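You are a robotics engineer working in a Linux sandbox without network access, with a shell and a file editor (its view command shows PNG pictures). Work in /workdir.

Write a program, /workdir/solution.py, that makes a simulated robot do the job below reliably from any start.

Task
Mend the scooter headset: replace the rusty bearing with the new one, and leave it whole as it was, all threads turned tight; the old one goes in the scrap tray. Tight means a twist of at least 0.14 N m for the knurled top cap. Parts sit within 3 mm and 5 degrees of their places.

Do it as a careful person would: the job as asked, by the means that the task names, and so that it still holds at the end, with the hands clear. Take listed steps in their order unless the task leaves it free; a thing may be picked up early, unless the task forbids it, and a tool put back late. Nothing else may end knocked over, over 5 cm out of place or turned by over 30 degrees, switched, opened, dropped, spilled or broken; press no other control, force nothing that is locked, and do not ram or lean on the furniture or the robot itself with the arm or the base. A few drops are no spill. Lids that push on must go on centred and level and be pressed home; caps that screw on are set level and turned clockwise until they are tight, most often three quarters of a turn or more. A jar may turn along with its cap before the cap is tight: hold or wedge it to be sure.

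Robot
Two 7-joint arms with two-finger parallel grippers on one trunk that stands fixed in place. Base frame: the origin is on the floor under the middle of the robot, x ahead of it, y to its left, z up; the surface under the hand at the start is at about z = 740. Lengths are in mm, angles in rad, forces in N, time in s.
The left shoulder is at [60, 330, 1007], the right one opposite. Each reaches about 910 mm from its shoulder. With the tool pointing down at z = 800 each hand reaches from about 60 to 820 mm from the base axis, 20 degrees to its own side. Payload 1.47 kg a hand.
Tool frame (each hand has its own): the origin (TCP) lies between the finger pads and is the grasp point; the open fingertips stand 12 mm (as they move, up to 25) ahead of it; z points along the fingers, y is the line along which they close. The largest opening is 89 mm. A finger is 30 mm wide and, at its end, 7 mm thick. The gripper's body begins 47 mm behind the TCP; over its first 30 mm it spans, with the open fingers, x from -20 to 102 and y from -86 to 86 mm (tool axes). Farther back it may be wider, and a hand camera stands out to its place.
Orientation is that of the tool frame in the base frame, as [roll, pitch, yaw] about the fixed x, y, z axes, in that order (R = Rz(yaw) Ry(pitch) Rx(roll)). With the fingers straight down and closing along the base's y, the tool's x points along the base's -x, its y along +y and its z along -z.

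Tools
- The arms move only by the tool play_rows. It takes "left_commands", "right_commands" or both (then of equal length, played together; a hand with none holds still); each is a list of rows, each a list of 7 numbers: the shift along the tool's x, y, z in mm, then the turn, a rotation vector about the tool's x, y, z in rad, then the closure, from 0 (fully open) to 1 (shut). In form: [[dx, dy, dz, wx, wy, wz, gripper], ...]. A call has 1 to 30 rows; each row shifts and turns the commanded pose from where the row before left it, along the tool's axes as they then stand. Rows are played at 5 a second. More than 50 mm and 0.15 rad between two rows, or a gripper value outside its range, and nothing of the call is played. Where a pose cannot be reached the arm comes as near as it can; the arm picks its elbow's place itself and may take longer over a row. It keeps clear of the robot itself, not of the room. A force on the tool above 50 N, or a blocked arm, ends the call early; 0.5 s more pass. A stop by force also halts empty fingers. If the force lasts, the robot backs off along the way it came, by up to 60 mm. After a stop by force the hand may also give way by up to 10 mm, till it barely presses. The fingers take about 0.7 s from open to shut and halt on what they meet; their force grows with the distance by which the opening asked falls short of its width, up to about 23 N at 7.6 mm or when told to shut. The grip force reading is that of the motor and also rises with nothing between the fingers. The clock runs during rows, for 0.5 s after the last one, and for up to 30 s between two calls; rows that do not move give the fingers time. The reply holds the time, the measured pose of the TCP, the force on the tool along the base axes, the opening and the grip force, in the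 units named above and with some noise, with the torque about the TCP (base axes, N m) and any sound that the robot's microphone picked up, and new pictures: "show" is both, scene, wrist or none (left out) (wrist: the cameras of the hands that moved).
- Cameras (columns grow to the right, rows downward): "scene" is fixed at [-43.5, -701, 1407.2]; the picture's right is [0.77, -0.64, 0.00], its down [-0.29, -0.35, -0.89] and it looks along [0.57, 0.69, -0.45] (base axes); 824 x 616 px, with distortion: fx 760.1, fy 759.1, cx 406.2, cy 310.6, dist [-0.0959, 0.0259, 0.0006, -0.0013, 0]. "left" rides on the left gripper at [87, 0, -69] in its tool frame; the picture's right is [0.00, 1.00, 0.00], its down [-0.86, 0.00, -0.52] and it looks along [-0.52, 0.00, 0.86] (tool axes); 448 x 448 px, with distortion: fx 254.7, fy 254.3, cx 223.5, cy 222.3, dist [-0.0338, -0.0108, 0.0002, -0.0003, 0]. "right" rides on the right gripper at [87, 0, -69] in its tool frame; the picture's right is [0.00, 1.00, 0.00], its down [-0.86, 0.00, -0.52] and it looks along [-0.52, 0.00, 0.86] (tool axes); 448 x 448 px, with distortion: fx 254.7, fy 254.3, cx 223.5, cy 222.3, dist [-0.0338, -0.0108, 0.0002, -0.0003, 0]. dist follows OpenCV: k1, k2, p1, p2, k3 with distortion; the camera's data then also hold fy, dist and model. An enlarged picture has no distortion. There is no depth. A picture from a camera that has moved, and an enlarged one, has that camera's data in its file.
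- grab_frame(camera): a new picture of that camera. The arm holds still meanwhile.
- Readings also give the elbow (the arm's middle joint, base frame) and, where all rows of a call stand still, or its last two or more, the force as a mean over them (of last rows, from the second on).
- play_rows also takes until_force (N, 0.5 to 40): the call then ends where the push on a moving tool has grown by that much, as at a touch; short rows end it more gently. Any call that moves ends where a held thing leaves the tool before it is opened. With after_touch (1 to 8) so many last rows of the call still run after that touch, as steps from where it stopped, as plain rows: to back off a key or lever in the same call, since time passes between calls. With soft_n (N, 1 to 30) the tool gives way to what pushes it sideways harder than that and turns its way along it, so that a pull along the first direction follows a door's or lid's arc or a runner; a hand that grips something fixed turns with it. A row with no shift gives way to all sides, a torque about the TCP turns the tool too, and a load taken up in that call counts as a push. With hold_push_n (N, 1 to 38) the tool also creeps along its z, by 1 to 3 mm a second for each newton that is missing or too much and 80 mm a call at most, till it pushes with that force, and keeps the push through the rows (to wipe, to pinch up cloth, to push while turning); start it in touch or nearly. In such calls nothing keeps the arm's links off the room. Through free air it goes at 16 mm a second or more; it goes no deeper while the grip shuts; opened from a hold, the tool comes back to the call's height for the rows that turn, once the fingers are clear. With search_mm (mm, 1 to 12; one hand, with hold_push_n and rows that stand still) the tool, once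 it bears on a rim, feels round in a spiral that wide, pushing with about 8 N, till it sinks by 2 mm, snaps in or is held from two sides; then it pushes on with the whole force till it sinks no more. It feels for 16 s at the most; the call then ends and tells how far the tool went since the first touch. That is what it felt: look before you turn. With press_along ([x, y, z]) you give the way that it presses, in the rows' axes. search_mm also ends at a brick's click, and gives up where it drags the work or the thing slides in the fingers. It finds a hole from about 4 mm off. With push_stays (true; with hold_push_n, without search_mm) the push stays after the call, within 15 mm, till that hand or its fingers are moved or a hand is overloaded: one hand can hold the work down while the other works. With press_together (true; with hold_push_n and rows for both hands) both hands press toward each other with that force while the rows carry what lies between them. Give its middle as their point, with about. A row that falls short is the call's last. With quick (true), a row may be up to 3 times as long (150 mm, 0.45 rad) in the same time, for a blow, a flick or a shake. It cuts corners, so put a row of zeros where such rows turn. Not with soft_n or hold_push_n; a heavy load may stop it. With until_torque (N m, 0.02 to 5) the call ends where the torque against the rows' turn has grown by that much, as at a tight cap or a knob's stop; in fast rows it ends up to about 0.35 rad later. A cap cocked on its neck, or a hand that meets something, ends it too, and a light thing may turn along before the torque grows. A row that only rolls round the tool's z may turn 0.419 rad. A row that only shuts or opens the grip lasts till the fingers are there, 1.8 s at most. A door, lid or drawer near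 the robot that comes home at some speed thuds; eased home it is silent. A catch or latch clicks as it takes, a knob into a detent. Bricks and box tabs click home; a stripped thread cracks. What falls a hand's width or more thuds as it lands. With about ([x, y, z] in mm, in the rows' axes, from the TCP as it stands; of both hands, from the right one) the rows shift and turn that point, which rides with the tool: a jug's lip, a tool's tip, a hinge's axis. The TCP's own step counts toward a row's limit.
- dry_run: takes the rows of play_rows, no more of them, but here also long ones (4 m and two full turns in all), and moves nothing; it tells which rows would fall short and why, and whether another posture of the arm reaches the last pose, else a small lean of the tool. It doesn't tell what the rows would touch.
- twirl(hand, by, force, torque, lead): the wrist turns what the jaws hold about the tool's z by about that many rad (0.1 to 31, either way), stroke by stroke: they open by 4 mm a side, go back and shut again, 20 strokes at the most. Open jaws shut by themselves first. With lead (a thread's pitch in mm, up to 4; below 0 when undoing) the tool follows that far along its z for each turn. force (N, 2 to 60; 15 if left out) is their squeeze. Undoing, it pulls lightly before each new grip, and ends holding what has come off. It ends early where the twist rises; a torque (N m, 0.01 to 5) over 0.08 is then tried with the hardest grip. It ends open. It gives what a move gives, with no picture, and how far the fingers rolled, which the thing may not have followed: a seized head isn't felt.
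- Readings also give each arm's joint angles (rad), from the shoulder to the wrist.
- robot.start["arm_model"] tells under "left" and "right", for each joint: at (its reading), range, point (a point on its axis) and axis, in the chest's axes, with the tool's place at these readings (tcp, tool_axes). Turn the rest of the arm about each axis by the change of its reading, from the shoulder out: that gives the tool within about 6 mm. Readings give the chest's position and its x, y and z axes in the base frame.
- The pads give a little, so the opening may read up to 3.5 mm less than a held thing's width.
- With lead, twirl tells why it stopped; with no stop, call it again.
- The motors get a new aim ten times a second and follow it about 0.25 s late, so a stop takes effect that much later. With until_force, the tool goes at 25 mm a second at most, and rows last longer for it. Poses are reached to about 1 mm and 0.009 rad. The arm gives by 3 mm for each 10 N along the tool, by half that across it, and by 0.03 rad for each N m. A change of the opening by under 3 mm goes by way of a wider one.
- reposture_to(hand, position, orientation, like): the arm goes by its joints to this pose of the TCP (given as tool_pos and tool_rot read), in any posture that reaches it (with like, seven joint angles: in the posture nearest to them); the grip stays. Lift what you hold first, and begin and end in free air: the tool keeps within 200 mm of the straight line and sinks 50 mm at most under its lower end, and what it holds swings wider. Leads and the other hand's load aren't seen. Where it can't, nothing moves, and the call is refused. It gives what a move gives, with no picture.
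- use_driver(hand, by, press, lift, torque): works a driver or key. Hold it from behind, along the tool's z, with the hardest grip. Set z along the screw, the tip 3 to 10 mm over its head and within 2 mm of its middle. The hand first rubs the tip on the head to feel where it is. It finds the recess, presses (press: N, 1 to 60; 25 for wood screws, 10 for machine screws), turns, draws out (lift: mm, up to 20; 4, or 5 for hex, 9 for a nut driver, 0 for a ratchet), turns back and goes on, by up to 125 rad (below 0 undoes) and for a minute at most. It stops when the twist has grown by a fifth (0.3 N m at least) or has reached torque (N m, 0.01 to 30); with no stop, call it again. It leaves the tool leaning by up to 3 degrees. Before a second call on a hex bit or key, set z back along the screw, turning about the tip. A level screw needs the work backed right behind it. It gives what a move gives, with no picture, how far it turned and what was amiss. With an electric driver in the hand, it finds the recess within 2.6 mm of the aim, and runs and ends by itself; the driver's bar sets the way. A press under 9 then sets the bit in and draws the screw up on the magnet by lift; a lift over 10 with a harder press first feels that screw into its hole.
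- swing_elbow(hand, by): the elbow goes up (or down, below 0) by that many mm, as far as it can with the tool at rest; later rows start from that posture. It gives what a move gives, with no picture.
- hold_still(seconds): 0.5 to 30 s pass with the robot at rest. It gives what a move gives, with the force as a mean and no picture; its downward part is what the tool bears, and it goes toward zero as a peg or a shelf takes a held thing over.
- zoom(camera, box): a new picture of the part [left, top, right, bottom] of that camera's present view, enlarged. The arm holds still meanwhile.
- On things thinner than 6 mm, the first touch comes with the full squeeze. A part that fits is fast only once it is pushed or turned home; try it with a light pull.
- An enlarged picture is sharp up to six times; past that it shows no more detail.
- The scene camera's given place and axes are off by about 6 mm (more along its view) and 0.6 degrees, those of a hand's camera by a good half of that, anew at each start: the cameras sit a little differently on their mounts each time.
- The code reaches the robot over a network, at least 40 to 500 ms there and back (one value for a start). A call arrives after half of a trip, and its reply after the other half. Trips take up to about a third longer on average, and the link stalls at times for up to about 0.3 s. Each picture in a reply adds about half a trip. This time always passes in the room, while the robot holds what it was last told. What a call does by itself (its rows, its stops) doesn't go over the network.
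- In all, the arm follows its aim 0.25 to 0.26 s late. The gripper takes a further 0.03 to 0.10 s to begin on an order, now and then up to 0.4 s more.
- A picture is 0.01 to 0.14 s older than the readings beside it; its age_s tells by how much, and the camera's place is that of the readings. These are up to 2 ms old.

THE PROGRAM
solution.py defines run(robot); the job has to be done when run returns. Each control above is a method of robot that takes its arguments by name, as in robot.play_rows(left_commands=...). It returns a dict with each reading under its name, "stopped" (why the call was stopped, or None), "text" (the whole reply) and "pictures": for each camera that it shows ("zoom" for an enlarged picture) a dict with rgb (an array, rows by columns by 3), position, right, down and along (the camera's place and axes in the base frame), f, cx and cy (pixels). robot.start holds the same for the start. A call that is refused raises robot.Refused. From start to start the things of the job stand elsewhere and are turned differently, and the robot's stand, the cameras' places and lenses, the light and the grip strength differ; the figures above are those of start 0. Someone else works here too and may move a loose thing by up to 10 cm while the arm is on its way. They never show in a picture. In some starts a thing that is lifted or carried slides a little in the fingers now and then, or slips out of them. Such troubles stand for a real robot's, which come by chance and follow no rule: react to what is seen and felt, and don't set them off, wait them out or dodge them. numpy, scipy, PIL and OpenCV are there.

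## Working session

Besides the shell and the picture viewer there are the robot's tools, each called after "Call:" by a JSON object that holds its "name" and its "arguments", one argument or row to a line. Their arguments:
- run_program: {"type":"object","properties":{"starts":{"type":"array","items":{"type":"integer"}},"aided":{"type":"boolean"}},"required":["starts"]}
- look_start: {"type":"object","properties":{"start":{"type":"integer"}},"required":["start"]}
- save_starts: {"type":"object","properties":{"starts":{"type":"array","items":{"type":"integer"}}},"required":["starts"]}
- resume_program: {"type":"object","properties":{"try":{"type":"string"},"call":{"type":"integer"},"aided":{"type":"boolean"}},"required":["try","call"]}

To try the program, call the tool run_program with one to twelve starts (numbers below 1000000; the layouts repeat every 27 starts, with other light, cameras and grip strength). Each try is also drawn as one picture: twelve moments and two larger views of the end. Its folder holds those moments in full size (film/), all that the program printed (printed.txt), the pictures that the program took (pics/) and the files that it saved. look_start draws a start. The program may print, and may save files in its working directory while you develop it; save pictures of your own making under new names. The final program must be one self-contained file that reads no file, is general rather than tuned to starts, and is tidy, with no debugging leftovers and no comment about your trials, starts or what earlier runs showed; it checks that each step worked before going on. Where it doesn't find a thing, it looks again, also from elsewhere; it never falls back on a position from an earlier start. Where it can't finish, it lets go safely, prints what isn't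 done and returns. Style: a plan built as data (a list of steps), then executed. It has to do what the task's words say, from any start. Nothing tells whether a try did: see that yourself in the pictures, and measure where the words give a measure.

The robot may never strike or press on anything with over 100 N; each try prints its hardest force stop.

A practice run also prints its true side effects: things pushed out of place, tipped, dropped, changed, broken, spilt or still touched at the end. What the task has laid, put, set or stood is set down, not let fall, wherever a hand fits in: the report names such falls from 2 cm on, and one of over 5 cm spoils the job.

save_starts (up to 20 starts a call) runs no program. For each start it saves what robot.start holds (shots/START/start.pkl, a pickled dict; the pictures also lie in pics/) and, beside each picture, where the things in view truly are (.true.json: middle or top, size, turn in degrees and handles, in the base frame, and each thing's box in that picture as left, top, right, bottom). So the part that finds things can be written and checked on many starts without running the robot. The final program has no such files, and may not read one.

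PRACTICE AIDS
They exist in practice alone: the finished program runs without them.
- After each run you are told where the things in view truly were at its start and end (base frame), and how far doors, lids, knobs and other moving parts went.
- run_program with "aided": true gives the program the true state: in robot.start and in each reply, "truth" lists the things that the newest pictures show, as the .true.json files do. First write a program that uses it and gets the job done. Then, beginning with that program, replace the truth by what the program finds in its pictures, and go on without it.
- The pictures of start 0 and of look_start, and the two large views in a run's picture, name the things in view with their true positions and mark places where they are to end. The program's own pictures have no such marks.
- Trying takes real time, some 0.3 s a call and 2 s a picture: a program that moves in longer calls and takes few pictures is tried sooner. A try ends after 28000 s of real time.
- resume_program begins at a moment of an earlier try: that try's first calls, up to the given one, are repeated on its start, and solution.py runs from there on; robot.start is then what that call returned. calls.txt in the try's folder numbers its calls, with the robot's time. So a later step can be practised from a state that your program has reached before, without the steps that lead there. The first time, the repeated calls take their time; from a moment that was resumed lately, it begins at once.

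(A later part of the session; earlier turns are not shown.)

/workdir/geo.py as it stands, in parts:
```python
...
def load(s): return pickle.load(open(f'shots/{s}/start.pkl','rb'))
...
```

```bash
cd /workdir; cat proto.py; cat geo.py; cat shots.py
```

```text
import math, pickle
from collections import namedtuple
import numpy as np, cv2
from scipy.spatial.transform import Rotation

UP = np.array([0.0, 0.0, 1.0])
Part = namedtuple('Part', 'name dia foot top grip lean')
CAP = Part('knurled top cap', 38, -11, 15, 5, 12)
CLAMP = Part('orange bar clamp', 40, -39, 1, -19, 45)
PURPLE = Part('purple headset spacer', 35.4, -48.7, -39, -47, 45)
GOLD = Part('gold headset spacer', 35.4, -58.4, -48.7, -56.7, 45)
COVER = Part('black dust cover', 48, -69, -58.4, -68, 45)
BLUE = Part('blue centring ring', 37, -74, -65, -70.2, 45)
OLD = Part('rusty bearing', 41.5, -80, -71, -75.8, 45)
NEW = Part('new bearing', 41.5, -80, -71, -76.5, 45)

def unit(h): return np.array([math.cos(math.radians(h)), math.sin(math.radians(h)), 0.0])
def tool_axes(h, lean): return Rotation.from_euler('ZY', [h, -lean], degrees=True).as_matrix() @ np.diag([1.0, -1.0, -1.0])
def tip(w): return 12.1+math.sqrt(55**2-(35.465-(88.9-w)/2)**2)-42.039
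def closure(w): return float(np.clip(1-w/89.0, 0, 1))
def grip_point(part): return np.array([-15.0 if part.lean > 30 else 0.0, 0, tip(part.dia)])
def radial(p): return math.degrees(math.atan2(p[1]+330, p[0]-60))

class Hand:
    def __init__(s, robot):
        s.robot = robot; s.state = robot.start; s.grip = 0.0
    @property
    def pos(s): return np.array(s.state['right_tool_pos'], float)
    @property
    def axes(s): return Rotation.from_euler('xyz', s.state['right_tool_rot']).as_matrix()
    @property
    def force(s): return np.array(s.state.get('right_mean force', s.state['right_ft_force']))
    @property
    def width(s): return s.state['right_grip_width']
    def point(s, part): return s.pos+s.axes @ grip_point(part)
    def pose(s, part, point, heading):
        R = tool_axes(heading, part.lean)
        return np.array(point, float)-R @ grip_point(part), R
    def rows(s, poses, step, turn=0.14):
        p0, R0 = s.pos, s.axes; out = []
        for p, R in poses:
            rv = Rotation.from_matrix(R0.T @ R).as_rotvec()
            n = max(1, math.ceil(max(np.linalg.norm(p-p0)/step, np.linalg.norm(rv)/turn)))
            for i in range(n):
                Ri = R0 @ Rotation.from_rotvec(rv*i/n).as_matrix()
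                out.append([float(v) for v in (*(Ri.T @ (p-p0)/n), *(rv/n), s.grip)])
            p0, R0 = p, R
        return out
    def play(s, rows, **kw):
        for i in range(0, len(rows), 30):
            s.state = s.robot.play_rows(right_commands=rows[i:i+30], **kw)
            if s.state['stopped']:
                if 'as was asked' not in s.state['stopped']: print('   STOP', s.state['t'], s.state['stopped'])
                if 'limit' in s.state['stopped'] or 'blocked' in s.state['stopped']: raise RuntimeError('hard stop')
                return s.state['stopped']
    def move(s, *poses, step=40, **kw):
        r = s.play(s.rows(poses, step), **kw)
        e = np.linalg.norm(s.pos-poses[-1][0])
        if not r and e > 5: print('   SHORT', s.state['t'], np.round(s.pos-poses[-1][0]), s.state['right_joint angles'], [l for l in s.state['text'].split('\n') if not l.startswith(('left_', 'right_', 'chest', 't:'))])
        return r
    def trim(s, pose, tol=0.4):
        for i in range(3):
            if np.linalg.norm(s.pos-pose[0]) < tol: break
            s.move(pose)
    def shift(s, d, **kw): return s.move((s.pos+d, s.axes), **kw)
    def fingers(s, w, n=1):
        s.grip = closure(w); return s.play([[0, 0, 0, 0, 0, 0, s.grip]]*n)

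class Job:
    def __init__(s, robot):
        s.robot = robot; s.h = Hand(robot); s.shots = []
        s.T = {t['name']: t for t in robot.start['truth']}
        s.axis = np.array(s.T['black dust cover']['centre'][:2]+[1057.0])+[-0.4, 0.2, 0]
        s.spot = {}
    def camera(s):
        p, R = s.h.pos, s.h.axes
        return p+R @ [87, 0, -69], R @ np.array([[0, 1, 0], [-0.8557, 0, -0.5175], [-0.5175, 0, 0.8557]]).T
    def shot(s, tag, p=None, mm=80):
        s.h.play([[0, 0, 0, 0, 0, 0, s.h.grip]]*2)
        if p is None:
            r = s.robot.grab_frame(camera='right'); pic = r['pictures']['right']
        else:
            c, A = s.camera(); d = A.T @ (np.array(p)-c)
            u, v = 223.5+254.7*d[:2]/d[2]; hh = max(38, 254.7*mm/d[2]/2)
            u, v = np.clip([u, v], hh, 448-hh)
            r = s.robot.zoom(camera='right', box=[int(u-hh), int(v-hh), int(u+hh), int(v+hh)]); pic = r['pictures']['zoom']
        for t in r.get('truth', []):
            if 'centre' in t: s.T[t['name']] = t
        s.shots.append(dict(tag=tag, pic=pic, pos=s.h.pos, axes=s.h.axes, width=s.h.width, truth=r.get('truth'), aim=p))
    def inhand(s, tag, part):
        s.shot(tag+':'+part.name, s.h.point(part)+UP*(part.top-part.grip))
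        if s.h.width < 20:
            s.shot('lost-wide'); print('   LOST', tag, s.h.state['t'], s.T.get(part.name)); raise RuntimeError('lost')
        t = s.T[part.name]; exp = s.h.point(part)+UP*((part.top+part.foot)/2-part.grip)
        d = np.array(t['centre'])-exp
        if part is CLAMP: d += 5.3*unit(t['yaw']+180)
        if np.linalg.norm(d) > 1.9 or t['tilt'] > 2: print('   OFF', tag, part.name, s.h.state['t'], np.round(d, 1), 'tilt', t['tilt'], 'w', s.h.width)
        return d
    def at(s, z): return s.axis+UP*z
    def where(s, part):
        t = s.T[part.name]; c = np.array(t['centre'], float)
        if part is CLAMP: c += 5.3*unit(t['yaw']+180)
        c[2] = t['foot_top_z'][0]; return c
    def stow(s):
        s.h.state = s.robot.reposture_to(hand='left', position=[261, 220, 1384], orientation=[math.pi, 0, math.pi], like=[0.5, -0.1, 0, 0.7, 0, 2.54, -2.64])
        print('stow', s.h.state['t'], s.h.state['stopped'], s.h.state['left_joint angles'])
    def survey(s):
        h = s.h
        h.move(h.pose(CLAMP, s.at(130)+[-110, -60, 0], 90)); s.shot('survey')
        for hd, part, z in ((90, CLAMP, 50), (0, CLAMP, 50), (0, CAP, 40), (90, CAP, 40)):
            h.move(h.pose(part, s.at(z), hd)); s.shot('calib', s.at(15), 100)
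    def arc(s, z, a, b):
        n = math.ceil(abs(b-a)/7.9)
        return [s.h.pose(CAP, s.at(z+(b-a)/360*i/n), a+(b-a)*i/n) for i in range(1, n+1)]
    def unscrew(s):
        h = s.h; r = radial(s.axis); z = CAP.grip; hd = 90
        h.grip = closure(56)
        for k in range(20):
            h.move(*s.arc(z+2, hd, r-70)); p = h.pose(CAP, s.at(z), r-70); h.move(p); h.trim(p)
            h.fingers(0, 2); f0 = h.force
            h.move(*s.arc(z, r-70, r+70)); hd = r+70; z += 140/360
            f1, t1 = h.force, h.state['right_wrist_torque']
            p = h.pos
            st = h.shift(25*UP, step=2, until_force=5+max(0, f1[2]))
            if not st: print('strokes', k+1); break
            h.fingers(56)
        else: raise RuntimeError('cap')
        s.inhand('lifted', CAP)
        return hd
    def pull(s, part):
        h = s.h; h.grip = closure(part.dia+18)
        p = h.pose(part, s.at(25), 90); h.move(p); h.trim(p); s.shot('stack:'+part.name, s.at(0))
        p = h.pose(part, s.at(part.grip), 90); h.move(p, step=20); h.trim(p)
        h.fingers(0, 2)
        if abs(h.width-part.dia) > 1.5: print('   WIDTH', part.name, h.width)
        st = h.move(h.pose(part, s.at(part.grip-part.foot+12), 90), step=5, until_force=8)
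        if st: print('   pull stop', part.name, h.force); s.shot('err', s.at(0)); raise RuntimeError('pull')
        s.inhand('lifted', part)
    def leave(s, part, p, hd):
        h = s.h; z = max(h.point(part)[2], s.axis[2]+30)
        h.move(h.pose(part, [*h.point(part)[:2], z], s.hd), h.pose(part, [*p[:2], z], hd))
        h.move(h.pose(part, p+UP*(part.grip-part.foot+60), hd))
    def put(s, part, p, hd, wide=18):
        h = s.h
        s.leave(part, p, hd); d = s.inhand('carried', part)
        if part in (CAP, OLD, BLUE): s.shot('carried-wide')
        if part in (CAP, BLUE, OLD): print(part.name, 'joints', h.state['right_joint angles'])
        h.move(h.pose(part, p+UP*(part.grip-part.foot+10-d[2]), hd))
        st = h.shift(-20*UP, step=3, until_force=2)
        h.fingers(part.dia+wide, 2)
        h.shift(30*UP); h.grip = closure(part.dia+22); h.move(h.pose(CLAMP, p+UP*60, hd))
        s.shot('put:'+part.name, p+UP*(part.top-part.foot)); t = s.T[part.name]
        if t['tilt'] > 2: print('   TILTED', t)
        s.spot[part] = (p, hd)
        h.move(h.pose(CLAMP, [*p[:2], s.axis[2]+40], hd))
    def fetch(s, part):
        h = s.h; p, hd = s.spot[part]; h.grip = closure(part.dia+18)
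        h.move(h.pose(CLAMP, [*p[:2], s.axis[2]+40], hd)); s.shot('high-wide:'+part.name) if part in (NEW, COVER, CAP) else s.shot('high:'+part.name, p, 250)
        q = s.where(part)
        if np.linalg.norm(q-p) > 5: print('   MOVED', part.name, p, q)
        p = q
        h.move(h.pose(CLAMP, p+UP*(part.top-part.foot+25), hd)); s.shot('lying:'+part.name, p+UP*(part.top-part.foot))
        q = s.where(part)
        if np.linalg.norm(q-p) > 5: print('   MOVED late', part.name, p, q)
        p = q
        if part is CAP: h.move(h.pose(part, p+UP*(part.top-part.foot+20), hd))
        g = h.pose(part, p+UP*(part.grip-part.foot), hd); h.move(g, step=10); h.trim(g)
        if part is NEW: print(part.name, 'joints', h.state['right_joint angles'])
        h.fingers(0, 2)
        if abs(h.width-part.dia) > 1.5: print('   WIDTH', part.name, h.width)
        h.shift(25*UP, step=10); s.inhand('picked', part)
        top = s.at(part.grip-part.foot+25); hd2 = radial(s.axis)+70 if part is CAP else 90
        h.move(h.pose(part, [*p[:2], top[2]], hd), h.pose(part, top, hd2))
        return hd2
    def fit(s, part):
        h = s.h; hd = s.fetch(part)
        d = s.inhand('arrived', part); d = d*(np.linalg.norm(d) > 1.9)
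        p = h.pose(part, s.at(part.grip-part.foot+6)-d, hd); h.move(p); h.trim(p); s.inhand('aligned', part)
        st = h.move(h.pose(part, s.at(part.grip-4)-d, hd), step=4, until_force=4)
        print('fit', part.name, bool(st), np.round(h.point(part)-s.at(part.grip), 1), h.force)
        for k in range(4):
            if (h.point(part)-s.at(part.grip))[2] < 8: break
            s.inhand('stuck', part); h.shift(3*UP); q = h.point(part)
            p = h.pose(part, [*(s.axis-d)[:2], q[2]], hd); h.move(p); h.trim(p, 0.25)
            st = h.move(h.pose(part, s.at(part.grip-4)-d, hd), step=4, until_force=7)
            print('  refit', part.name, bool(st), np.round(h.point(part)-s.at(part.grip), 1), h.force)
        else: raise RuntimeError('not seated')
        if part is CAP: return
        h.fingers(part.dia+18, 2)
        h.move(h.pose(part, s.at(35), hd), step=20); s.shot('fitted:'+part.name, s.at(0))
        t = s.T[part.name]; print('     ', t['centre'], t['tilt'], t['yaw'])
    def screw(s):
        h = s.h; r = radial(s.axis); z = h.point(CAP)[2]-s.axis[2]-0.5
        for k in range(16):
            st = h.move(*s.arc(z, r+70, r-70), until_torque=0.12)
            print('stroke', k, h.state['t'], st, h.force, h.state['right_wrist_torque'], h.width, np.round(h.point(CAP)-s.axis, 1))
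            if st: break
            z = max(z-140/360, CAP.grip)
            h.fingers(56); h.move(*s.arc(z+1, r-70, r+70)); p = h.pose(CAP, s.at(z), r+70); h.move(p); h.trim(p); h.fingers(0, 2)
        for k in range(s.extra):
            hd = math.degrees(math.atan2(h.axes[1, 0], h.axes[0, 0]))
            h.play(h.rows([h.pose(CAP, h.point(CAP), hd-2)], 5)+[[0, 0, 0, 0, 0, 0, h.grip]]*2)
            print('   tight', round(hd, 1), h.force, h.state['right_wrist_torque'], [l for l in h.state['text'].split('\n') if not l.startswith(('left_', 'right', 'chest', 't:'))])
        h.fingers(56); h.shift(60*UP); s.shot('done', s.at(15)); print(s.T[CAP.name])
    def go(s):
        s.extra = 6
        s.stow(); s.survey(); s.hd = s.unscrew()
        X, Y = s.axis[:2]
        tray = s.T['scrap tray']; tp = np.array(tray.get('top') or tray['centre']); tp[2] = 756
        v0 = 190 if tp[0] < X-100 else 130
        for i, part in enumerate((CAP, CLAMP, PURPLE, GOLD, COVER, BLUE)):
            if i: s.pull(part); s.hd = 90
            p = np.array([X-150, Y-v0-58*i, 752.0]); s.put(part, p, min(90, radial(p)+55))
        s.pull(OLD)
        tray = s.T['scrap tray']; q = np.array(tray.get('top') or tray['centre']); q[2] = 756
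        if np.linalg.norm(q-tp) > 5: print('   MOVED tray', tp, q)
        s.put(OLD, q, 90 if q[0] < X-100 else radial(q)-30, 12)
        s.spot[NEW] = (s.where(NEW), 90)
        for part in (NEW, BLUE, COVER, GOLD, PURPLE, CLAMP, CAP): s.fit(part)
        print('FINISHED')

def run(robot):
    j = Job(robot)
    try: j.go()
    except RuntimeError as e: print('ENDED', e)
    finally: pickle.dump(j.shots, open('shots.pkl', 'wb'))
import pickle, json, numpy as np, cv2
from scipy.spatial.transform import Rotation as Rot
def load(s): return pickle.load(open(f'shots/{s}/start.pkl','rb'))
def ray(p,uv):
    K=np.array([[p['f'],0,p['cx']],[0,p.get('fy',p['f']),p['cy']],[0,0,1]])
    n=cv2.undistortPoints(np.array(uv,float).reshape(-1,1,2),K,np.array(p.get('dist',np.zeros(5)),float)).reshape(-1,2)
    return n[:,:1]*np.array(p['right'])+n[:,1:]*np.array(p['down'])+np.array(p['along'])
def onz(p,uv,z):
    d=ray(p,uv); o=np.array(p['position']); return o+d*((z-o[2])/d[:,2:])
def fk(m,q):
    R=np.eye(3);t=np.zeros(3);pts=[];axs=[]
    for i in range(7):
        a=np.array(m['axis'][i]);a=a/np.linalg.norm(a);p=np.array(m['point'][i])
        pts.append(R@p+t);axs.append(R@a)
        Ri=Rot.from_rotvec(a*(q[i]-m['at'][i])).as_matrix()
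        t=t+R@(p-Ri@p);R=R@Ri
    off=np.array([0,0,1007.])
    return R@np.array(m['tcp'])+t+off,R@np.array(m['tool_axes']).T,np.array(pts)+off,np.array(axs)
if __name__=='__main__':
    d=load(0);p=d['pictures']['scene']
    print(onz(p,[[409,240],[160,328]],740))
    p=d['pictures']['left']
    print(onz(p,[[403,39],[340,268],[322,316]],740), onz(p,[[314,57],[293,204]],755))
    d=load(3);p=d['pictures']['left']
    print(onz(p,[[384,134],[330,275]],740), onz(p,[[314,152],[296,256]],755))
    p=d['pictures']['right']; print(onz(p,[[25,133],[58,252]],755))
    d=load(0)
    for h in ('left','right'):
        print(np.round(fk(d['arm_model'][h],np.zeros(7))[2],1), np.round(fk(d['arm_model'][h],np.zeros(7))[3],2),np.round(fk(d['arm_model'][h],np.zeros(7))[0],1),np.round(fk(d['arm_model'][h],np.zeros(7))[1],2))
    print(np.round(fk(d['arm_model']['left'],[0.981, -0.48, -0.428, 1.555, -0.215, 2.019, -2.639])[2]))
    for s in range(27):
        d=load(s); print(s,d['left_joint angles'],d['left_elbow'],d['right_joint angles'])
import sys, pickle
from PIL import Image, ImageDraw
def sheet(items,out,cols=5,size=380):
    rows=(len(items)+cols-1)//cols
    W=Image.new('RGB',(cols*size,rows*size))
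    for n,(t,a) in enumerate(items):
        im=Image.fromarray(a); im=im.resize((size,int(size*im.height/im.width)),Image.LANCZOS); ImageDraw.Draw(im).text((3,3),t,fill=(255,255,0))
        W.paste(im,((n%cols)*size,(n//cols)*size))
    W.save(out)
if __name__=='__main__':
    S=pickle.load(open(f'runs/{sys.argv[1]}/shots.pkl','rb'))
    if len(sys.argv)==2: print([(i,s['tag'][:16]) for i,s in enumerate(S)])
    else:
        idx=eval(sys.argv[2]); sheet([(f"{i} {S[i]['tag']}",S[i]['pic']['rgb']) for i in idx],'view/a.png',*(map(int,sys.argv[3:])))
```

View /workdir/start0/pics/000_scene.png

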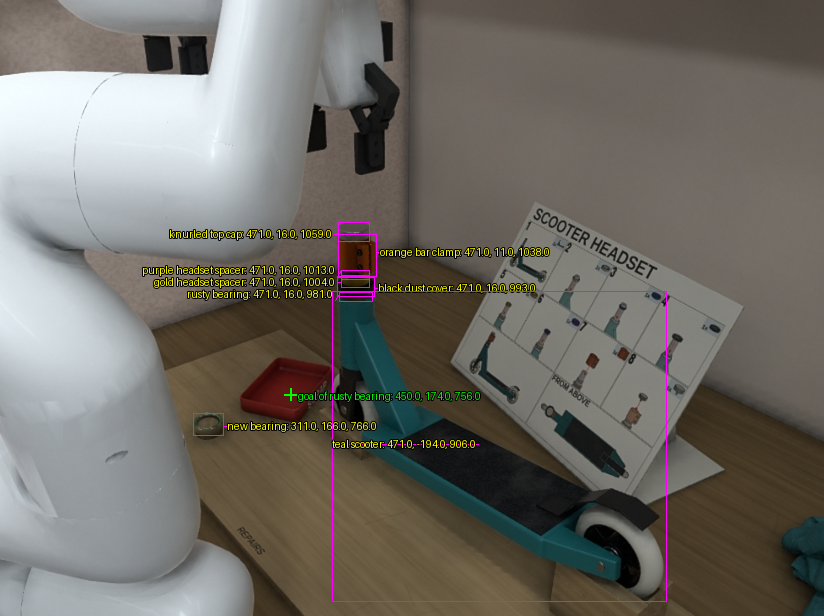

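```bash
cd /workdir; ls runs; python3 shots.py 013_start1; python3 - <<'E'
from geo import *
d=load(0)
for k,v in d['arm_model']['right'].items(): print(k,v)
print([k for k in d])
import json
print(open('shots/0/pics/'+[f for f in __import__('os').listdir('shots/0/pics') if 'scene.true' in f][0]).read())
E
```

```text
003_start0
004_start0
005_start0
006_start0
007_start0
008_start0
009_start0
010_start3
011_start3
012_start3
013_start1
013_start11
013_start15
013_start18
013_start20
013_start25
013_start5
013_start9
[(0, 'survey'), (1, 'calib'), (2, 'calib'), (3, 'calib'), (4, 'calib'), (5, 'lifted:knurled t'), (6, 'carried:knurled '), (7, 'carried-wide'), (8, 'put:knurled top '), (9, 'stack:orange bar'), (10, 'lifted:orange ba'), (11, 'carried:orange b'), (12, 'put:orange bar c'), (13, 'stack:purple hea'), (14, 'lifted:purple he'), (15, 'carried:purple h'), (16, 'put:purple heads'), (17, 'stack:gold heads'), (18, 'lifted:gold head'), (19, 'carried:gold hea'), (20, 'put:gold headset'), (21, 'stack:black dust'), (22, 'lifted:black dus'), (23, 'carried:black du'), (24, 'put:black dust c'), (25, 'stack:blue centr'), (26, 'lifted:blue cent'), (27, 'carried:blue cen'), (28, 'carried-wide'), (29, 'put:blue centrin'), (30, 'stack:rusty bear'), (31, 'lifted:rusty bea'), (32, 'carried:rusty be'), (33, 'carried-wide'), (34, 'put:rusty bearin'), (35, 'high-wide:new be'), (36, 'lying:new bearin'), (37, 'picked:new beari'), (38, 'arrived:new bear'), (39, 'aligned:new bear'), (40, 'fitted:new beari'), (41, 'high:blue centri'), (42, 'lying:blue centr'), (43, 'picked:blue cent'), (44, 'arrived:blue cen'), (45, 'aligned:blue cen'), (46, 'stuck:blue centr'), (47, 'stuck:blue centr'), (48, 'fitted:blue cent'), (49, 'high-wide:black '), (50, 'lying:black dust'), (51, 'picked:black dus'),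 (52, 'arrived:black du'), (53, 'aligned:black du'), (54, 'fitted:black dus'), (55, 'high:gold headse'), (56, 'lying:gold heads'), (57, 'picked:gold head'), (58, 'arrived:gold hea'), (59, 'aligned:gold hea'), (60, 'fitted:gold head'), (61, 'high:purple head'), (62, 'lying:purple hea'), (63, 'picked:purple he'), (64, 'arrived:purple h'), (65, 'aligned:purple h'), (66, 'fitted:purple he'), (67, 'high:orange bar '), (68, 'lying:orange bar')]
at [0.61488, -0.14992, 0.02618, 1.50727, 0.00401, 1.78408, -2.50001]
range [[-3.05433, 3.05433], [-2.02458, 2.05949], [-3.05433, 3.05433], [-0.05236, 3.15905], [-3.05433, 3.05433], [-1.65806, 3.10669], [-3.05433, 3.05433]]
point [[60.0, -330.0, 0.0], [60.0, -330.0, 0.0], [24.2, -355.2, 289.7], [65.8, -324.2, 297.6], [320.7, -133.5, 445.8], [320.7, -133.5, 445.8], [381.6, -88.0, 348.8]]
axis [[0.0, 0.0, 1.0], [-0.5768, 0.8169, 0.0], [-0.122, -0.0862, 0.9888], [-0.5978, 0.8017, -0.0039], [0.783, 0.5849, 0.2118], [-0.5984, 0.8012, -0.0001], [0.0001, 0.0, -1.0]]
slides [False, False, False, False, False, False, False]
tcp [381.6, -88.0, 199.0]
tool_axes [[-1.0, 0.0, -0.0001], [0.0, 1.0, 0.0], [0.0001, 0.0, -1.0]]
['stopped', 'text', 't', 'left_tool_pos', 'left_tool_rot', 'left_ft_force', 'left_wrist_torque', 'left_grip_width', 'left_grip_force', 'left_joint angles', 'left_elbow', 'right_tool_pos', 'right_tool_rot', 'right_ft_force', 'right_wrist_torque', 'right_grip_width', 'right_grip_force', 'right_joint angles', 'right_elbow', 'chest position', 'chest axes', 'pictures', 'arm_model']
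{"time_s": 0.0, "things": [{"name": "new bearing", "centre": [311.0, 166.0, 766.0], "size": [42.0, 42.0, 9.0], "yaw": -90.0, "tilt": 0, "foot_top_z": [762.0, 771.0], "box": [193, 413, 223, 435]}, {"name": "black dust cover", "centre": [471.0, 16.0, 993.0], "size": [48.0, 48.0, 11.0], "yaw": -90.0, "tilt": 0, "foot_top_z": [988.0, 999.0], "box": [337, 277, 374, 296]}, {"name": "gold headset spacer", "centre": [471.0, 16.0, 1004.0], "size": [36.0, 35.0, 10.0], "yaw": -90.0, "tilt": 0, "foot_top_z": [999.0, 1009.0], "box": [341, 275, 369, 287]}, {"name": "purple headset spacer", "centre": [471.0, 16.0, 1013.0], "size": [36.0, 35.0, 10.0], "yaw": -90.0, "tilt": 0, "foot_top_z": [1008.0, 1018.0], "box": [341, 270, 369, 279]}, {"name": "orange bar clamp", "centre": [471.0, 11.0, 1038.0], "size": [53.0, 40.0, 40.0], "yaw": -90.0, "tilt": 0, "foot_top_z": [1018.0, 1058.0], "box": [338, 234, 376, 276]}, {"name": "knurled top cap", "centre": [471.0, 16.0, 1059.0], "size": [38.0, 38.0, 26.0], "yaw": -90.0, "tilt": 0, "foot_top_z": [1046.0, 1072.0], "box": [338, 222, 369, 241]}, {"name": "rusty bearing", "centre": [471.0, 16.0, 981.0], "size": [42.0, 42.0, 9.0], "yaw": -90.0, "tilt": 0, "foot_top_z": [977.0, 986.0], "box": [339, 292, 372, 301]}, {"name": "scrap tray", "top": [450.0, 174.0, 756.0], "size": [120.0, 90.0], "yaw": -149.0}, {"name": "teal scooter", "centre": [471.0, -194.0, 906.0], "size": [535.0, 100.0, 301.0], "yaw": -90.0, "tilt": 0, "foot_top_z": [755.0, 1057.0], "box": [332, 291, 666, 601]}]}
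```

```bash
cd /workdir; python3 shots.py 013_start1 "[0,1,2,3,4,5,6,7,8,9,10,11,12,13,14,15,16,17,18,19]" 5 380
```

```text
(no output)
```

View /workdir/view/a.png

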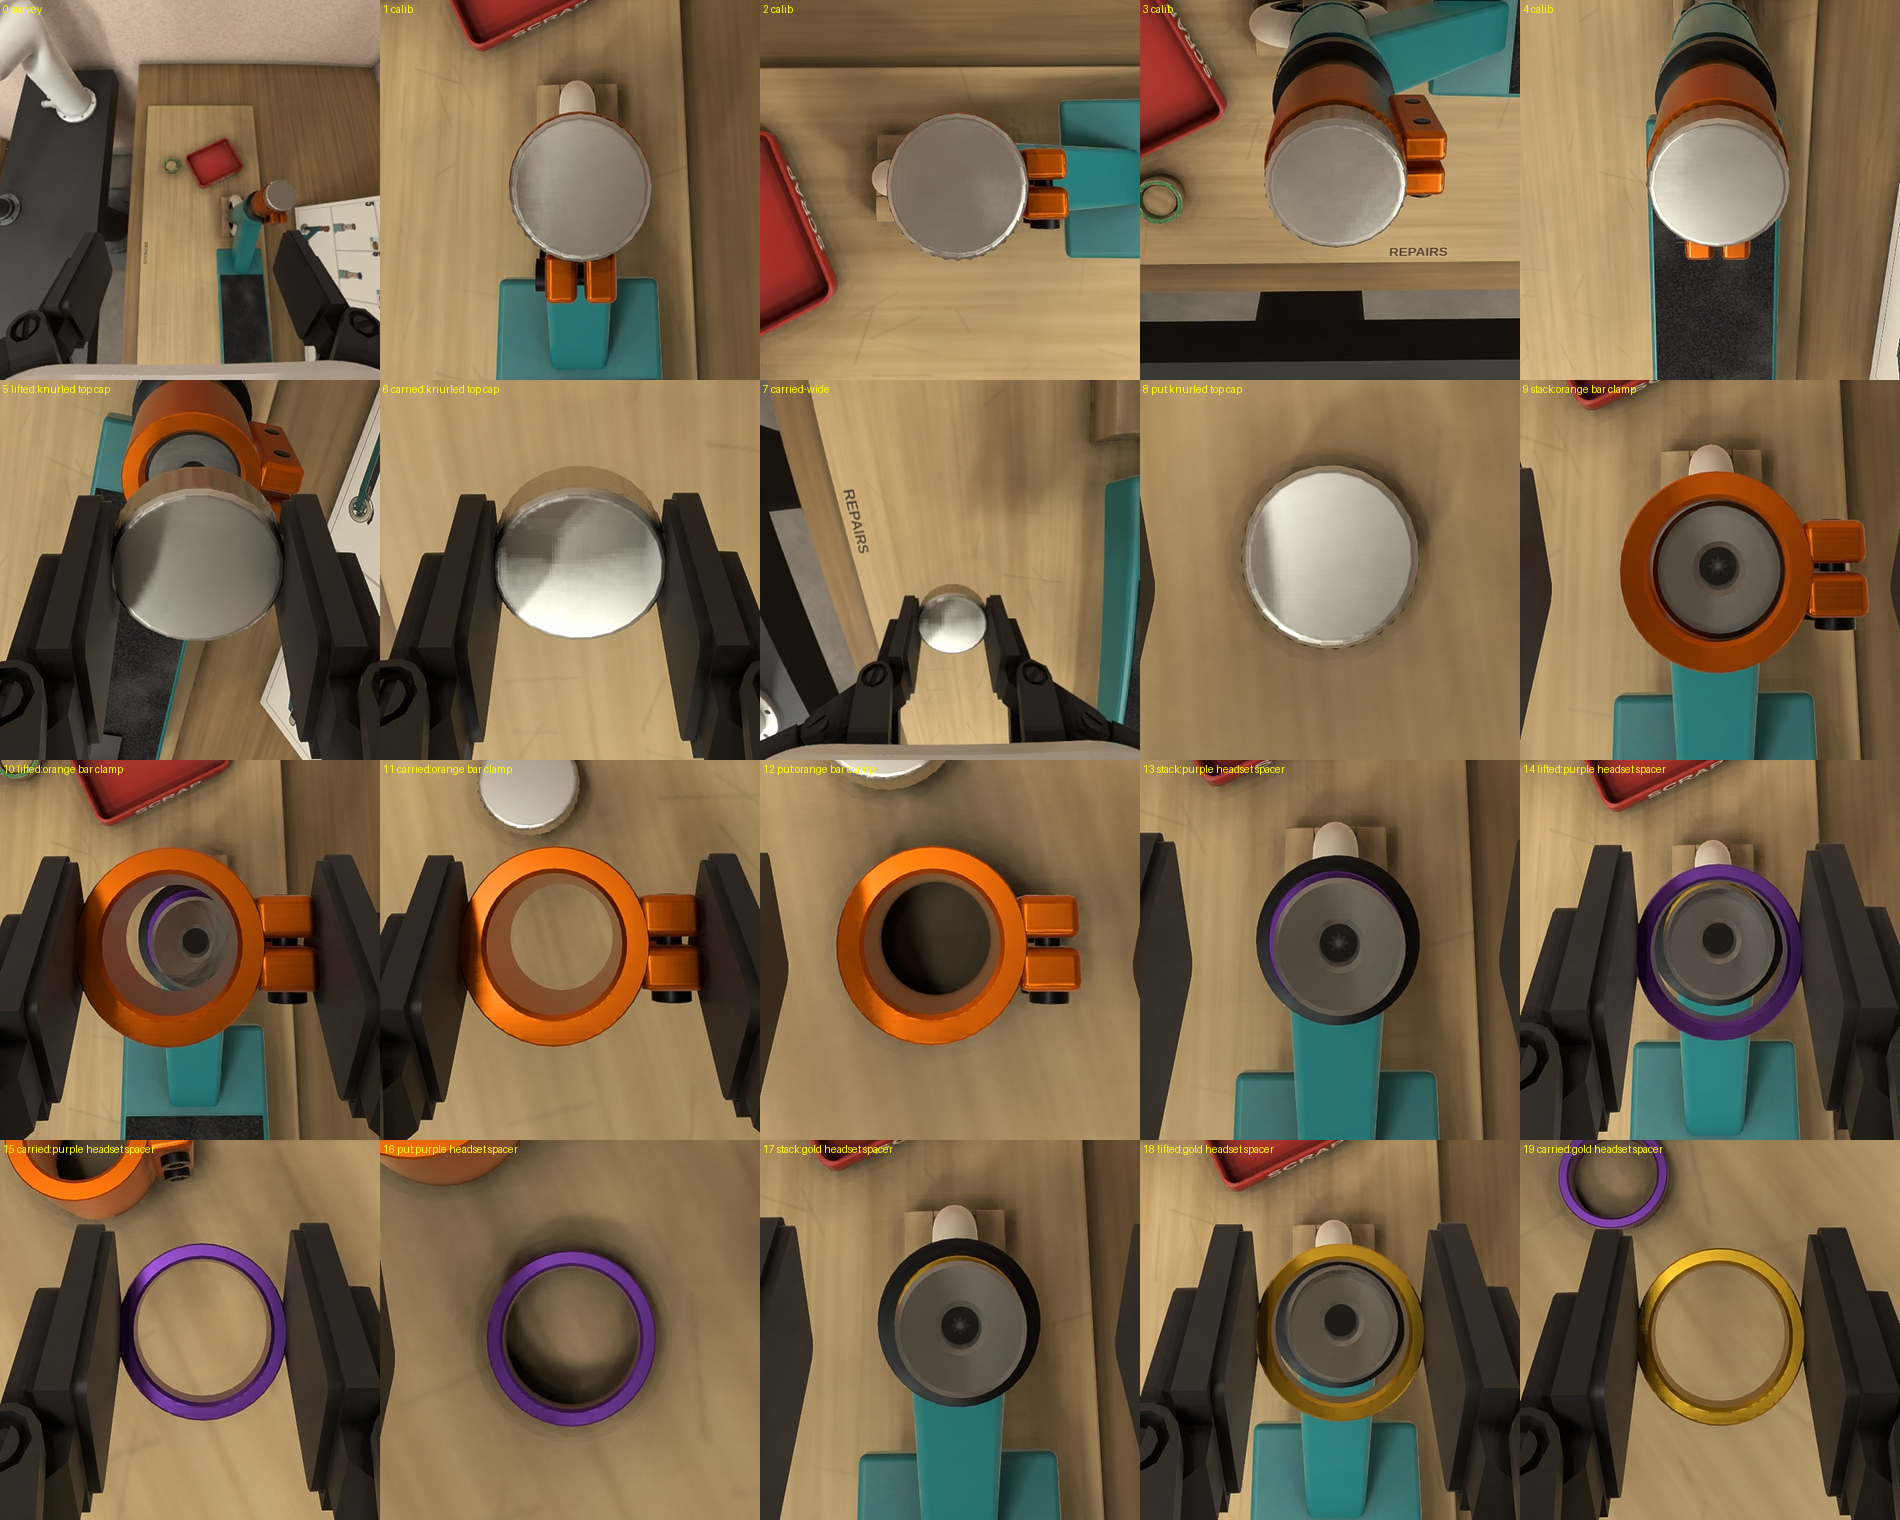

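```bash
cd /workdir; for s in 9 5; do echo == $s; cut -c1-330 runs/013_start$s/printed.txt | head -30; tail -8 runs/013_start$s/calls.txt | cut -c1-250; done; for s in 1 3; do echo == $s; cut -c1-200 runs/01[13]_start$s/printed.txt | grep joints; done; python3 - <<'E'
import json,glob
for s in range(27):
    f=glob.glob(f'shots/{s}/pics/*scene.true.json')[0]
    T={}
    for f in glob.glob(f'shots/{s}/pics/*.true.json'):
        for t in json.load(open(f))['things']: T[t['name']]=t
    print(s,T['knurled top cap']['centre'],T['orange bar clamp']['yaw'],T.get('new bearing',{}).get('centre'),T.get('scrap tray',{}).get('top'),T.get('scrap tray',{}).get('yaw'))
E
```

```text
== 9
stow 1.3 None [0.515, -0.091, -0.014, 0.684, 0.0, 2.546, -2.639]
strokes 11
knurled top cap joints [-1.854, 0.766, 2.147, 2.852, -0.648, 0.771, -0.613]
   SHORT 220.2 [ 1.  1. 49.] [-2.224, 2.019, 1.684, 2.932, -1.121, 1.374, -0.569] ["right hand out of reach, approached as far as the arm can: row 6 (row 6: the arm would meet the robot's body; short by 12.0 mm and 0.0 rad)", "right joints allow a turn about the tool's z of: [0.0, -2.443]"]
   SHORT 222.0 [ 1.  1. 99.] [-2.224, 2.019, 1.681, 2.93, -1.119, 1.374, -0.572] ["right hand out of reach, approached as far as the arm can: row 1 (row 1: the arm would meet the robot's body; short by 33.0 mm and 0.0 rad)", "right joints allow a turn about the tool's z of: [0.0, -2.443]"]
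   SHORT 224.0 [-0. -0. 15.] [-2.236, 2.051, 1.648, 2.932, -1.152, 1.4, -0.572] ["right joints allow a turn about the tool's z of: [0.0, -2.443]"]
   SHORT 227.1 [ 1. -0. 60.] [-2.255, 2.049, 1.623, 2.937, -1.164, 1.398, -0.588] ["right hand out of reach, approached as far as the arm can: row 2 (row 2: the arm would meet the robot's body; short by 28.0 mm and 0.0 rad)", "right joints allow a turn about the tool's z of: [0.0, -2.443]"]
   SHORT 249.1 [  2.   1. 107.] [-2.471, 1.826, 1.923, 2.937, -0.81, 1.25, -0.644] ["right hand out of reach, approached as far as the arm can: row 5 (row 5: the arm would meet the robot's body; short by 29.0 mm and 0.0 rad)", "right joints allow a turn about the tool's z of: [0.0, -2.443]"]
   SHORT 250.9 [  2.   1. 158.] [-2.47, 1.826, 1.923, 2.936, -0.81, 1.25, -0.644] ["right hand out of reach, approached as far as the arm can: row 1 (row 1: the arm would meet the robot's body; short by 39.0 mm and 0.0 rad)", "right joints allow a turn about the tool's z of: [0.0, -2.443]"]
   SHORT 253.0 [-1.  1. 12.] [-2.423, 2.025, 1.855, 2.932, -0.958, 1.407, -0.546] ["right hand out of reach, approached as far as the arm can: row 6 (row 6: the arm would meet the robot's body; short by 3.0 mm and 0.0 rad)", "right joints allow a turn about the tool's z of: [0.0, -2.443]"]
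   SHORT 256.1 [  0.   1. 108.] [-2.459, 1.866, 1.915, 2.937, -0.84, 1.281, -0.62] ["right hand out of reach, approached as far as the arm can: row 1 (row 1: the arm would meet the robot's body; short by 10.0 mm and 0.0 rad)", "right joints allow a turn about the tool's z of: [0.0, -2.443]"]
   SHORT 278.5 [  0.  -1. 106.] [-2.7, 1.888, 1.909, 2.941, -0.843, 1.302, -0.628] ["right hand out of reach, approached as far as the arm can: row 5 (row 5: the arm would meet the robot's body; short by 30.0 mm and 0.0 rad)", "right joints allow a turn about the tool's z of: [0.0, -2.443]"]
   SHORT 280.3 [  1.  -1. 157.] [-2.698, 1.887, 1.909, 2.939, -0.841, 1.302, -0.628] ["right hand out of reach, approached as far as the arm can: row 1 (row 1: the arm would meet the robot's body; short by 39.0 mm and 0.0 rad)", "right joints allow a turn about the tool's z of: [0.0, -2.443]"]
   SHORT 282.5 [-1.  0. 14.] [-2.66, 2.039, 1.864, 2.934, -0.946, 1.422, -0.553] ["right joints allow a turn about the tool's z of: [0.0, -2.443]"]
   SHORT 285.6 [  1.  -2. 109.] [-2.693, 1.876, 1.918, 2.936, -0.831, 1.295, -0.63] ["right hand out of reach, approached as far as the arm can: row 1 (row 1: the arm would meet the robot's body; short by 10.0 mm and 0.0 rad)", "right joints allow a turn about the tool's z of: [0.0, -2.443]"]
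   SHORT 309.4 [  1.   1. 101.] [-2.88, 1.84, 1.873, 2.937, -0.881, 1.243, -0.62] ["right hand out of reach, approached as far as the arm can: row 5 (row 5: the arm would meet the robot's body; short by 24.0 mm and 0.0 rad)", "right joints allow a turn about the tool's z of: [0.0, -2.443]"]
   SHORT 311.2 [  1.   0. 150.] [-2.88, 1.84, 1.874, 2.936, -0.881, 1.243, -0.62] ["right hand out of reach, approached as far as the arm can: row 1 (row 1: the arm would meet the robot's body; short by 37.0 mm and 0.0 rad)", "right joints allow a turn about the tool's z of: [0.0, -2.443]"]
   SHORT 313.1 [-1. -0. 12.] [-2.847, 2.016, 1.812, 2.929, -1.011, 1.386, -0.546] ["right hand out of reach, approached as far as the arm can: row 5 (row 5: the arm would meet the robot's body; short by 3.0 mm and 0.0 rad)", "right joints allow a turn about the tool's z of: [0.0, -2.443]"]
   SHORT 315.7 [  1.   2. 102.] [-2.868, 1.857, 1.874, 2.932, -0.888, 1.258, -0.613] ["right hand out of reach, approached as far as the arm can: row 1 (row 1: the arm would meet the robot's body; short by 9.0 mm and 0.0 rad)", "right joints allow a turn about the tool's z of: [0.0, -2.443]"]
   STOP 339.9 stopped in row 5 (right hand): the held thing left the tool; the commanded pose is now the measured one
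   LOST carried 341.9 {'name': 'blue centring ring', 'centre': [412.0, -634.0, 744.0], 'size': [38.0, 37.0, 9.0], 'yaw': -163.0, 'tilt': 180, 'foot_top_z': [740.0, 749.0]}
ENDED lost
242 334.9 s play_rows
243 334.9 s zoom
244 338.3 s play_rows
245 339.9 s play_rows
246 340.9 s play_rows
247 340.9 s zoom
248 341.9 s play_rows
249 342.0 s grab_frame
== 5
stow 2.0 None [0.529, -0.093, -0.026, 0.686, 0.002, 2.545, -2.634]
strokes 11
knurled top cap joints [-1.621, 0.531, 2.142, 2.763, -0.469, 0.618, -0.635]
   SHORT 233.4 [ 3. -2.  3.] [-1.021, 0.864, 1.892, 1.998, -0.342, 0.853, -0.686] ["right joints allow a turn about the tool's z of: [4.363, -2.793]"]
   SHORT 291.9 [ 2. -2. 59.] [-2.244, 2.004, 1.642, 2.934, -1.138, 1.361, -0.6] ["right hand out of reach, approached as far as the arm can: row 6 (row 6: the arm would meet the robot's body; short by 18.0 mm and 0.0 rad)", "right joints allow a turn about the tool's z of: [0.0, -2.443]"]
   SHORT 294.7 [  2.  -2. 110.] [-2.244, 2.002, 1.642, 2.932, -1.136, 1.361, -0.6] ["right hand out of reach, approached as far as the arm can: row 1 (row 1: the arm would meet the robot's body; short by 37.0 mm and 0.0 rad)", "right joints allow a turn about the tool's z of: [0.0, -2.443]"]
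   SHORT 296.7 [ 0.  1. 14.] [-2.255, 2.054, 1.599, 2.936, -1.187, 1.403, -0.592] ["right hand out of reach, approached as far as the arm can: row 6 (row 6: the arm would meet the robot's body; short by 3.0 mm and 0.0 rad)", "right joints allow a turn about the tool's z of: [0.0, -2.443]"]
   SHORT 300.9 [ 2. -3. 56.] [-2.258, 2.047, 1.609, 2.936, -1.176, 1.403, -0.602] ["right hand out of reach, approached as far as the arm can: row 2 (row 2: the arm would meet the robot's body; short by 29.0 mm and 0.0 rad)", "right joints allow a turn about the tool's z of: [0.0, -2.443]"]
   SHORT 307.7 [-4. -6.  2.] [-0.99, 1.009, 1.934, 2.016, -0.534, 0.908, -0.548] ["right joints allow a turn about the tool's z of: [4.363, -2.793]"]
   SHORT 328.0 [ 5.  1. -2.] [-2.068, 1.646, 2.456, 2.56, -0.485, 1.361, -0.4] ["right joints allow a turn about the tool's z of: [4.363, -2.967]"]
   SHORT 329.9 [ -3.   3. 117.] [-2.489, 1.759, 1.995, 2.943, -0.707, 1.211, -0.679] ["right hand out of reach, approached as far as the arm can: row 5 (row 5: the arm would meet the robot's body; short by 39.0 mm and 0.0 rad)", "right joints allow a turn about the tool's z of: [0.0, -2.443]"]
   SHORT 332.5 [ -3.   3. 167.] [-2.487, 1.759, 1.995, 2.941, -0.707, 1.211, -0.677] ["right hand out of reach, approached as far as the arm can: row 1 (row 1: the arm would meet the robot's body; short by 32.0 mm and 0.0 rad)", "right joints allow a turn about the tool's z of: [0.0, -2.443]"]
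   SHORT 338.6 [ -4.   1. 109.] [-2.45, 1.918, 1.915, 2.937, -0.853, 1.328, -0.595] ["right hand out of reach, approached as far as the arm can: row 1 (row 1: the arm would meet the robot's body; short by 10.0 mm and 0.0 rad)", "right joints allow a turn about the tool's z of: [0.0, -2.443]"]
   WIDTH black dust cover 46.4
   STOP 366.4 stopped in row 7 (right hand): the held thing left the tool; the commanded pose is now the measured one
   SHORT 369.1 [31. 76. 92.] [-2.286, 2.019, 1.782, 2.932, -1.162, 1.323, -0.384] ["right hand out of reach, approached as far as the arm can: row 7 (row 7: the arm would meet the robot's body; short by 12.0 mm and 0.017 rad)", "right joints allow a turn about the tool's z of: [0.0, -2.618]"]
   LOST carried 372.0 {'name': 'black dust cover', 'centre': [349.0, -122.0, 757.0], 'size': [48.0, 48.0, 11.0], 'yaw': -79.0, 'tilt': 180, 'foot_top_z': [752.0, 763.0]}
ENDED lost
213 363.8 s play_rows
214 364.1 s zoom
215 366.4 s play_rows
216 369.1 s play_rows
217 370.3 s play_rows
218 370.6 s zoom
219 372.0 s play_rows
220 372.3 s grab_frame
== 1
knurled top cap joints [0.183, -0.278, 0.223, 2.716, 0.417, 0.634, -1.381]
   SHORT 315.1 [ 4.  2. -2.] [-0.075, -0.855, -0.323, 2.478, 0.52, 1.255, -1.361] ["right joints allow a turn about the tool's z of: [4.887, -3.142]"]
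   SHORT 318.3 [-3. -5.  1.] [0.387, -0.019, -0.105, 1.861, 0.826, 1.182, -1.574] ["right joints allow a turn about the tool's z of: [4.538, -1.396]"]
blue centring ring joints [0.241, -0.494, -1.025, 2.88, 0.836, 0.482, -2.087]
rusty bearing joints [0.342, 0.48, 0.6, 2.044, -1.723, 0.604, 1.99]
   SHORT 427.1 [-4. -4.  1.] [0.763, 0.265, 0.136, 2.293, 1.712, 0.436, -2.271] ["right joints allow a turn about the tool's z of: [5.236, -0.698]"]
new bearing joints [0.759, 0.367, 0.133, 2.244, 1.817, 0.445, -2.388]
   SHORT 590.6 [-4. -3. -4.] [0.518, -0.016, -0.23, 1.859, 0.817, 1.183, -1.566] ["right joints allow a turn about the tool's z of: [4.538, -1.396]"]
   SHORT 613.6 [ 8.  1. 13.] [0.66, -0.178, -0.702, 2.836, 1.312, 0.677, -2.522] ["right joints allow a turn about the tool's z of: [5.585, -0.524]"]
   SHORT 615.0 [ 9.  1. 11.] [0.663, -0.166, -0.703, 2.834, 1.34, 0.682, -2.545] ["right joints allow a turn about the tool's z of: [5.585, -0.524]"]
== 3
knurled top cap joints [0.305, 0.023, 0.009, 2.41, 0.316, 0.623, -1.281]
orange bar clamp joints [0.079, -0.035, -0.108, 2.553, 1.23, 0.78, -2.241]
purple headset spacer joints [0.051, -0.01, -0.222, 2.585, 1.288, 0.77, -2.318]
gold headset spacer joints [0.028, -0.017, -0.339, 2.594, 1.29, 0.766, -2.321]
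black dust cover joints [0.002, 0.009, -0.445, 2.574, 1.311, 0.77, -2.339]
blue centring ring joints [-0.038, 0.03, -0.539, 2.536, 1.299, 0.782, -2.306]
rusty bearing joints [1.237, 0.834, -0.572, 1.604, -0.459, 0.19, 1.171]
new bearing joints [0.661, 0.522, 0.066, 2.009, 1.487, 0.536, -2.18]
blue centring ring joints [0.18, 0.3, -0.761, 2.494, 1.557, 0.925, -2.539]
black dust cover joints [0.328, 0.284, -0.78, 2.534, 1.566, 0.918, -2.567]
gold headset spacer joints [0.363, 0.229, -0.67, 2.555, 1.539, 0.862, -2.567]
purple headset spacer joints [0.428, 0.232, -0.593, 2.539, 1.538, 0.85, -2.564]
orange bar clamp joints [0.546, 0.185, -0.569, 2.524, 1.471, 0.831, -2.485]
knurled top cap joints [0.801, 0.192, -0.45, 2.431, 0.574, 0.489, -1.489]
0 [471.0, 16.0, 1059.0] -90.0 [311.0, 166.0, 766.0] [450.0, 174.0, 756.0] -149.0
1 [521.0, -34.0, 1059.0] -90.0 [361.0, 116.0, 766.0] [478.0, 123.0, 756.0] -154.0
2 [471.0, 16.0, 1059.0] -90.0 [311.0, 166.0, 766.0] [467.0, 161.0, 756.0] 3.0
3 [621.0, -34.0, 1059.0] -90.0 [461.0, 116.0, 766.0] [606.0, 176.0, 756.0] 90.0
4 [621.0, -33.0, 1059.0] -90.0 [461.0, 116.0, 766.0] [606.0, 176.0, 756.0] 90.0
5 [471.0, 16.0, 1059.0] -90.0 [311.0, 166.0, 766.0] [439.0, 169.0, 756.0] 10.0
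6 [621.0, -33.0, 1059.0] -90.0 [461.0, 116.0, 766.0] [603.0, 105.0, 756.0] -168.0
7 [621.0, -34.0, 1059.0] -90.0 [461.0, 116.0, 766.0] [606.0, 176.0, 756.0] 90.0
8 [621.0, -34.0, 1059.0] -90.0 [461.0, 116.0, 766.0] [606.0, 176.0, 756.0] 90.0
9 [471.0, 16.0, 1059.0] -90.0 [311.0, 166.0, 766.0] [303.0, 22.0, 756.0] 103.0
10 [471.0, 16.0, 1059.0] -90.0 [311.0, 166.0, 766.0] [437.0, 184.0, 756.0] 94.0
11 [571.0, 67.0, 1059.0] -90.0 [411.0, 216.0, 766.0] [556.0, 276.0, 756.0] 90.0
12 [521.0, -34.0, 1059.0] -90.0 [361.0, 116.0, 766.0] [506.0, 176.0, 756.0] 90.0
13 [521.0, -34.0, 1059.0] -90.0 [361.0, 116.0, 766.0] [348.0, -30.0, 756.0] -131.0
14 [571.0, -34.0, 1059.0] -90.0 [411.0, 116.0, 766.0] [550.0, 112.0, 756.0] 159.0
15 [621.0, -34.0, 1059.0] -90.0 [461.0, 116.0, 766.0] [623.0, 102.0, 756.0] 173.0
16 [621.0, -33.0, 1059.0] -90.0 [461.0, 116.0, 766.0] [579.0, 125.0, 756.0] -141.0
17 [621.0, -34.0, 1059.0] -90.0 [461.0, 116.0, 766.0] [606.0, 176.0, 756.0] 90.0
18 [571.0, 66.0, 1059.0] -90.0 [411.0, 216.0, 766.0] [419.0, 48.0, 756.0] 38.0
19 [521.0, 66.0, 1059.0] -90.0 [361.0, 216.0, 766.0] [481.0, 244.0, 756.0] -15.0
20 [621.0, -33.0, 1059.0] -90.0 [461.0, 116.0, 766.0] [583.0, 139.0, 756.0] 42.0
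21 [621.0, -34.0, 1059.0] -90.0 [461.0, 116.0, 766.0] [582.0, 136.0, 756.0] -69.0
22 [571.0, -34.0, 1059.0] -90.0 [411.0, 116.0, 766.0] [553.0, 122.0, 756.0] -83.0
23 [621.0, -34.0, 1059.0] -90.0 [461.0, 116.0, 766.0] [606.0, 176.0, 756.0] 90.0
24 [571.0, 17.0, 1059.0] -90.0 [411.0, 166.0, 766.0] [418.0, -31.0, 756.0] 89.0
25 [471.0, 16.0, 1059.0] -90.0 [311.0, 166.0, 766.0] [300.0, 58.0, 756.0] -171.0
26 [521.0, 16.0, 1059.0] -90.0 [361.0, 166.0, 766.0] [479.0, 178.0, 756.0] 163.0
```

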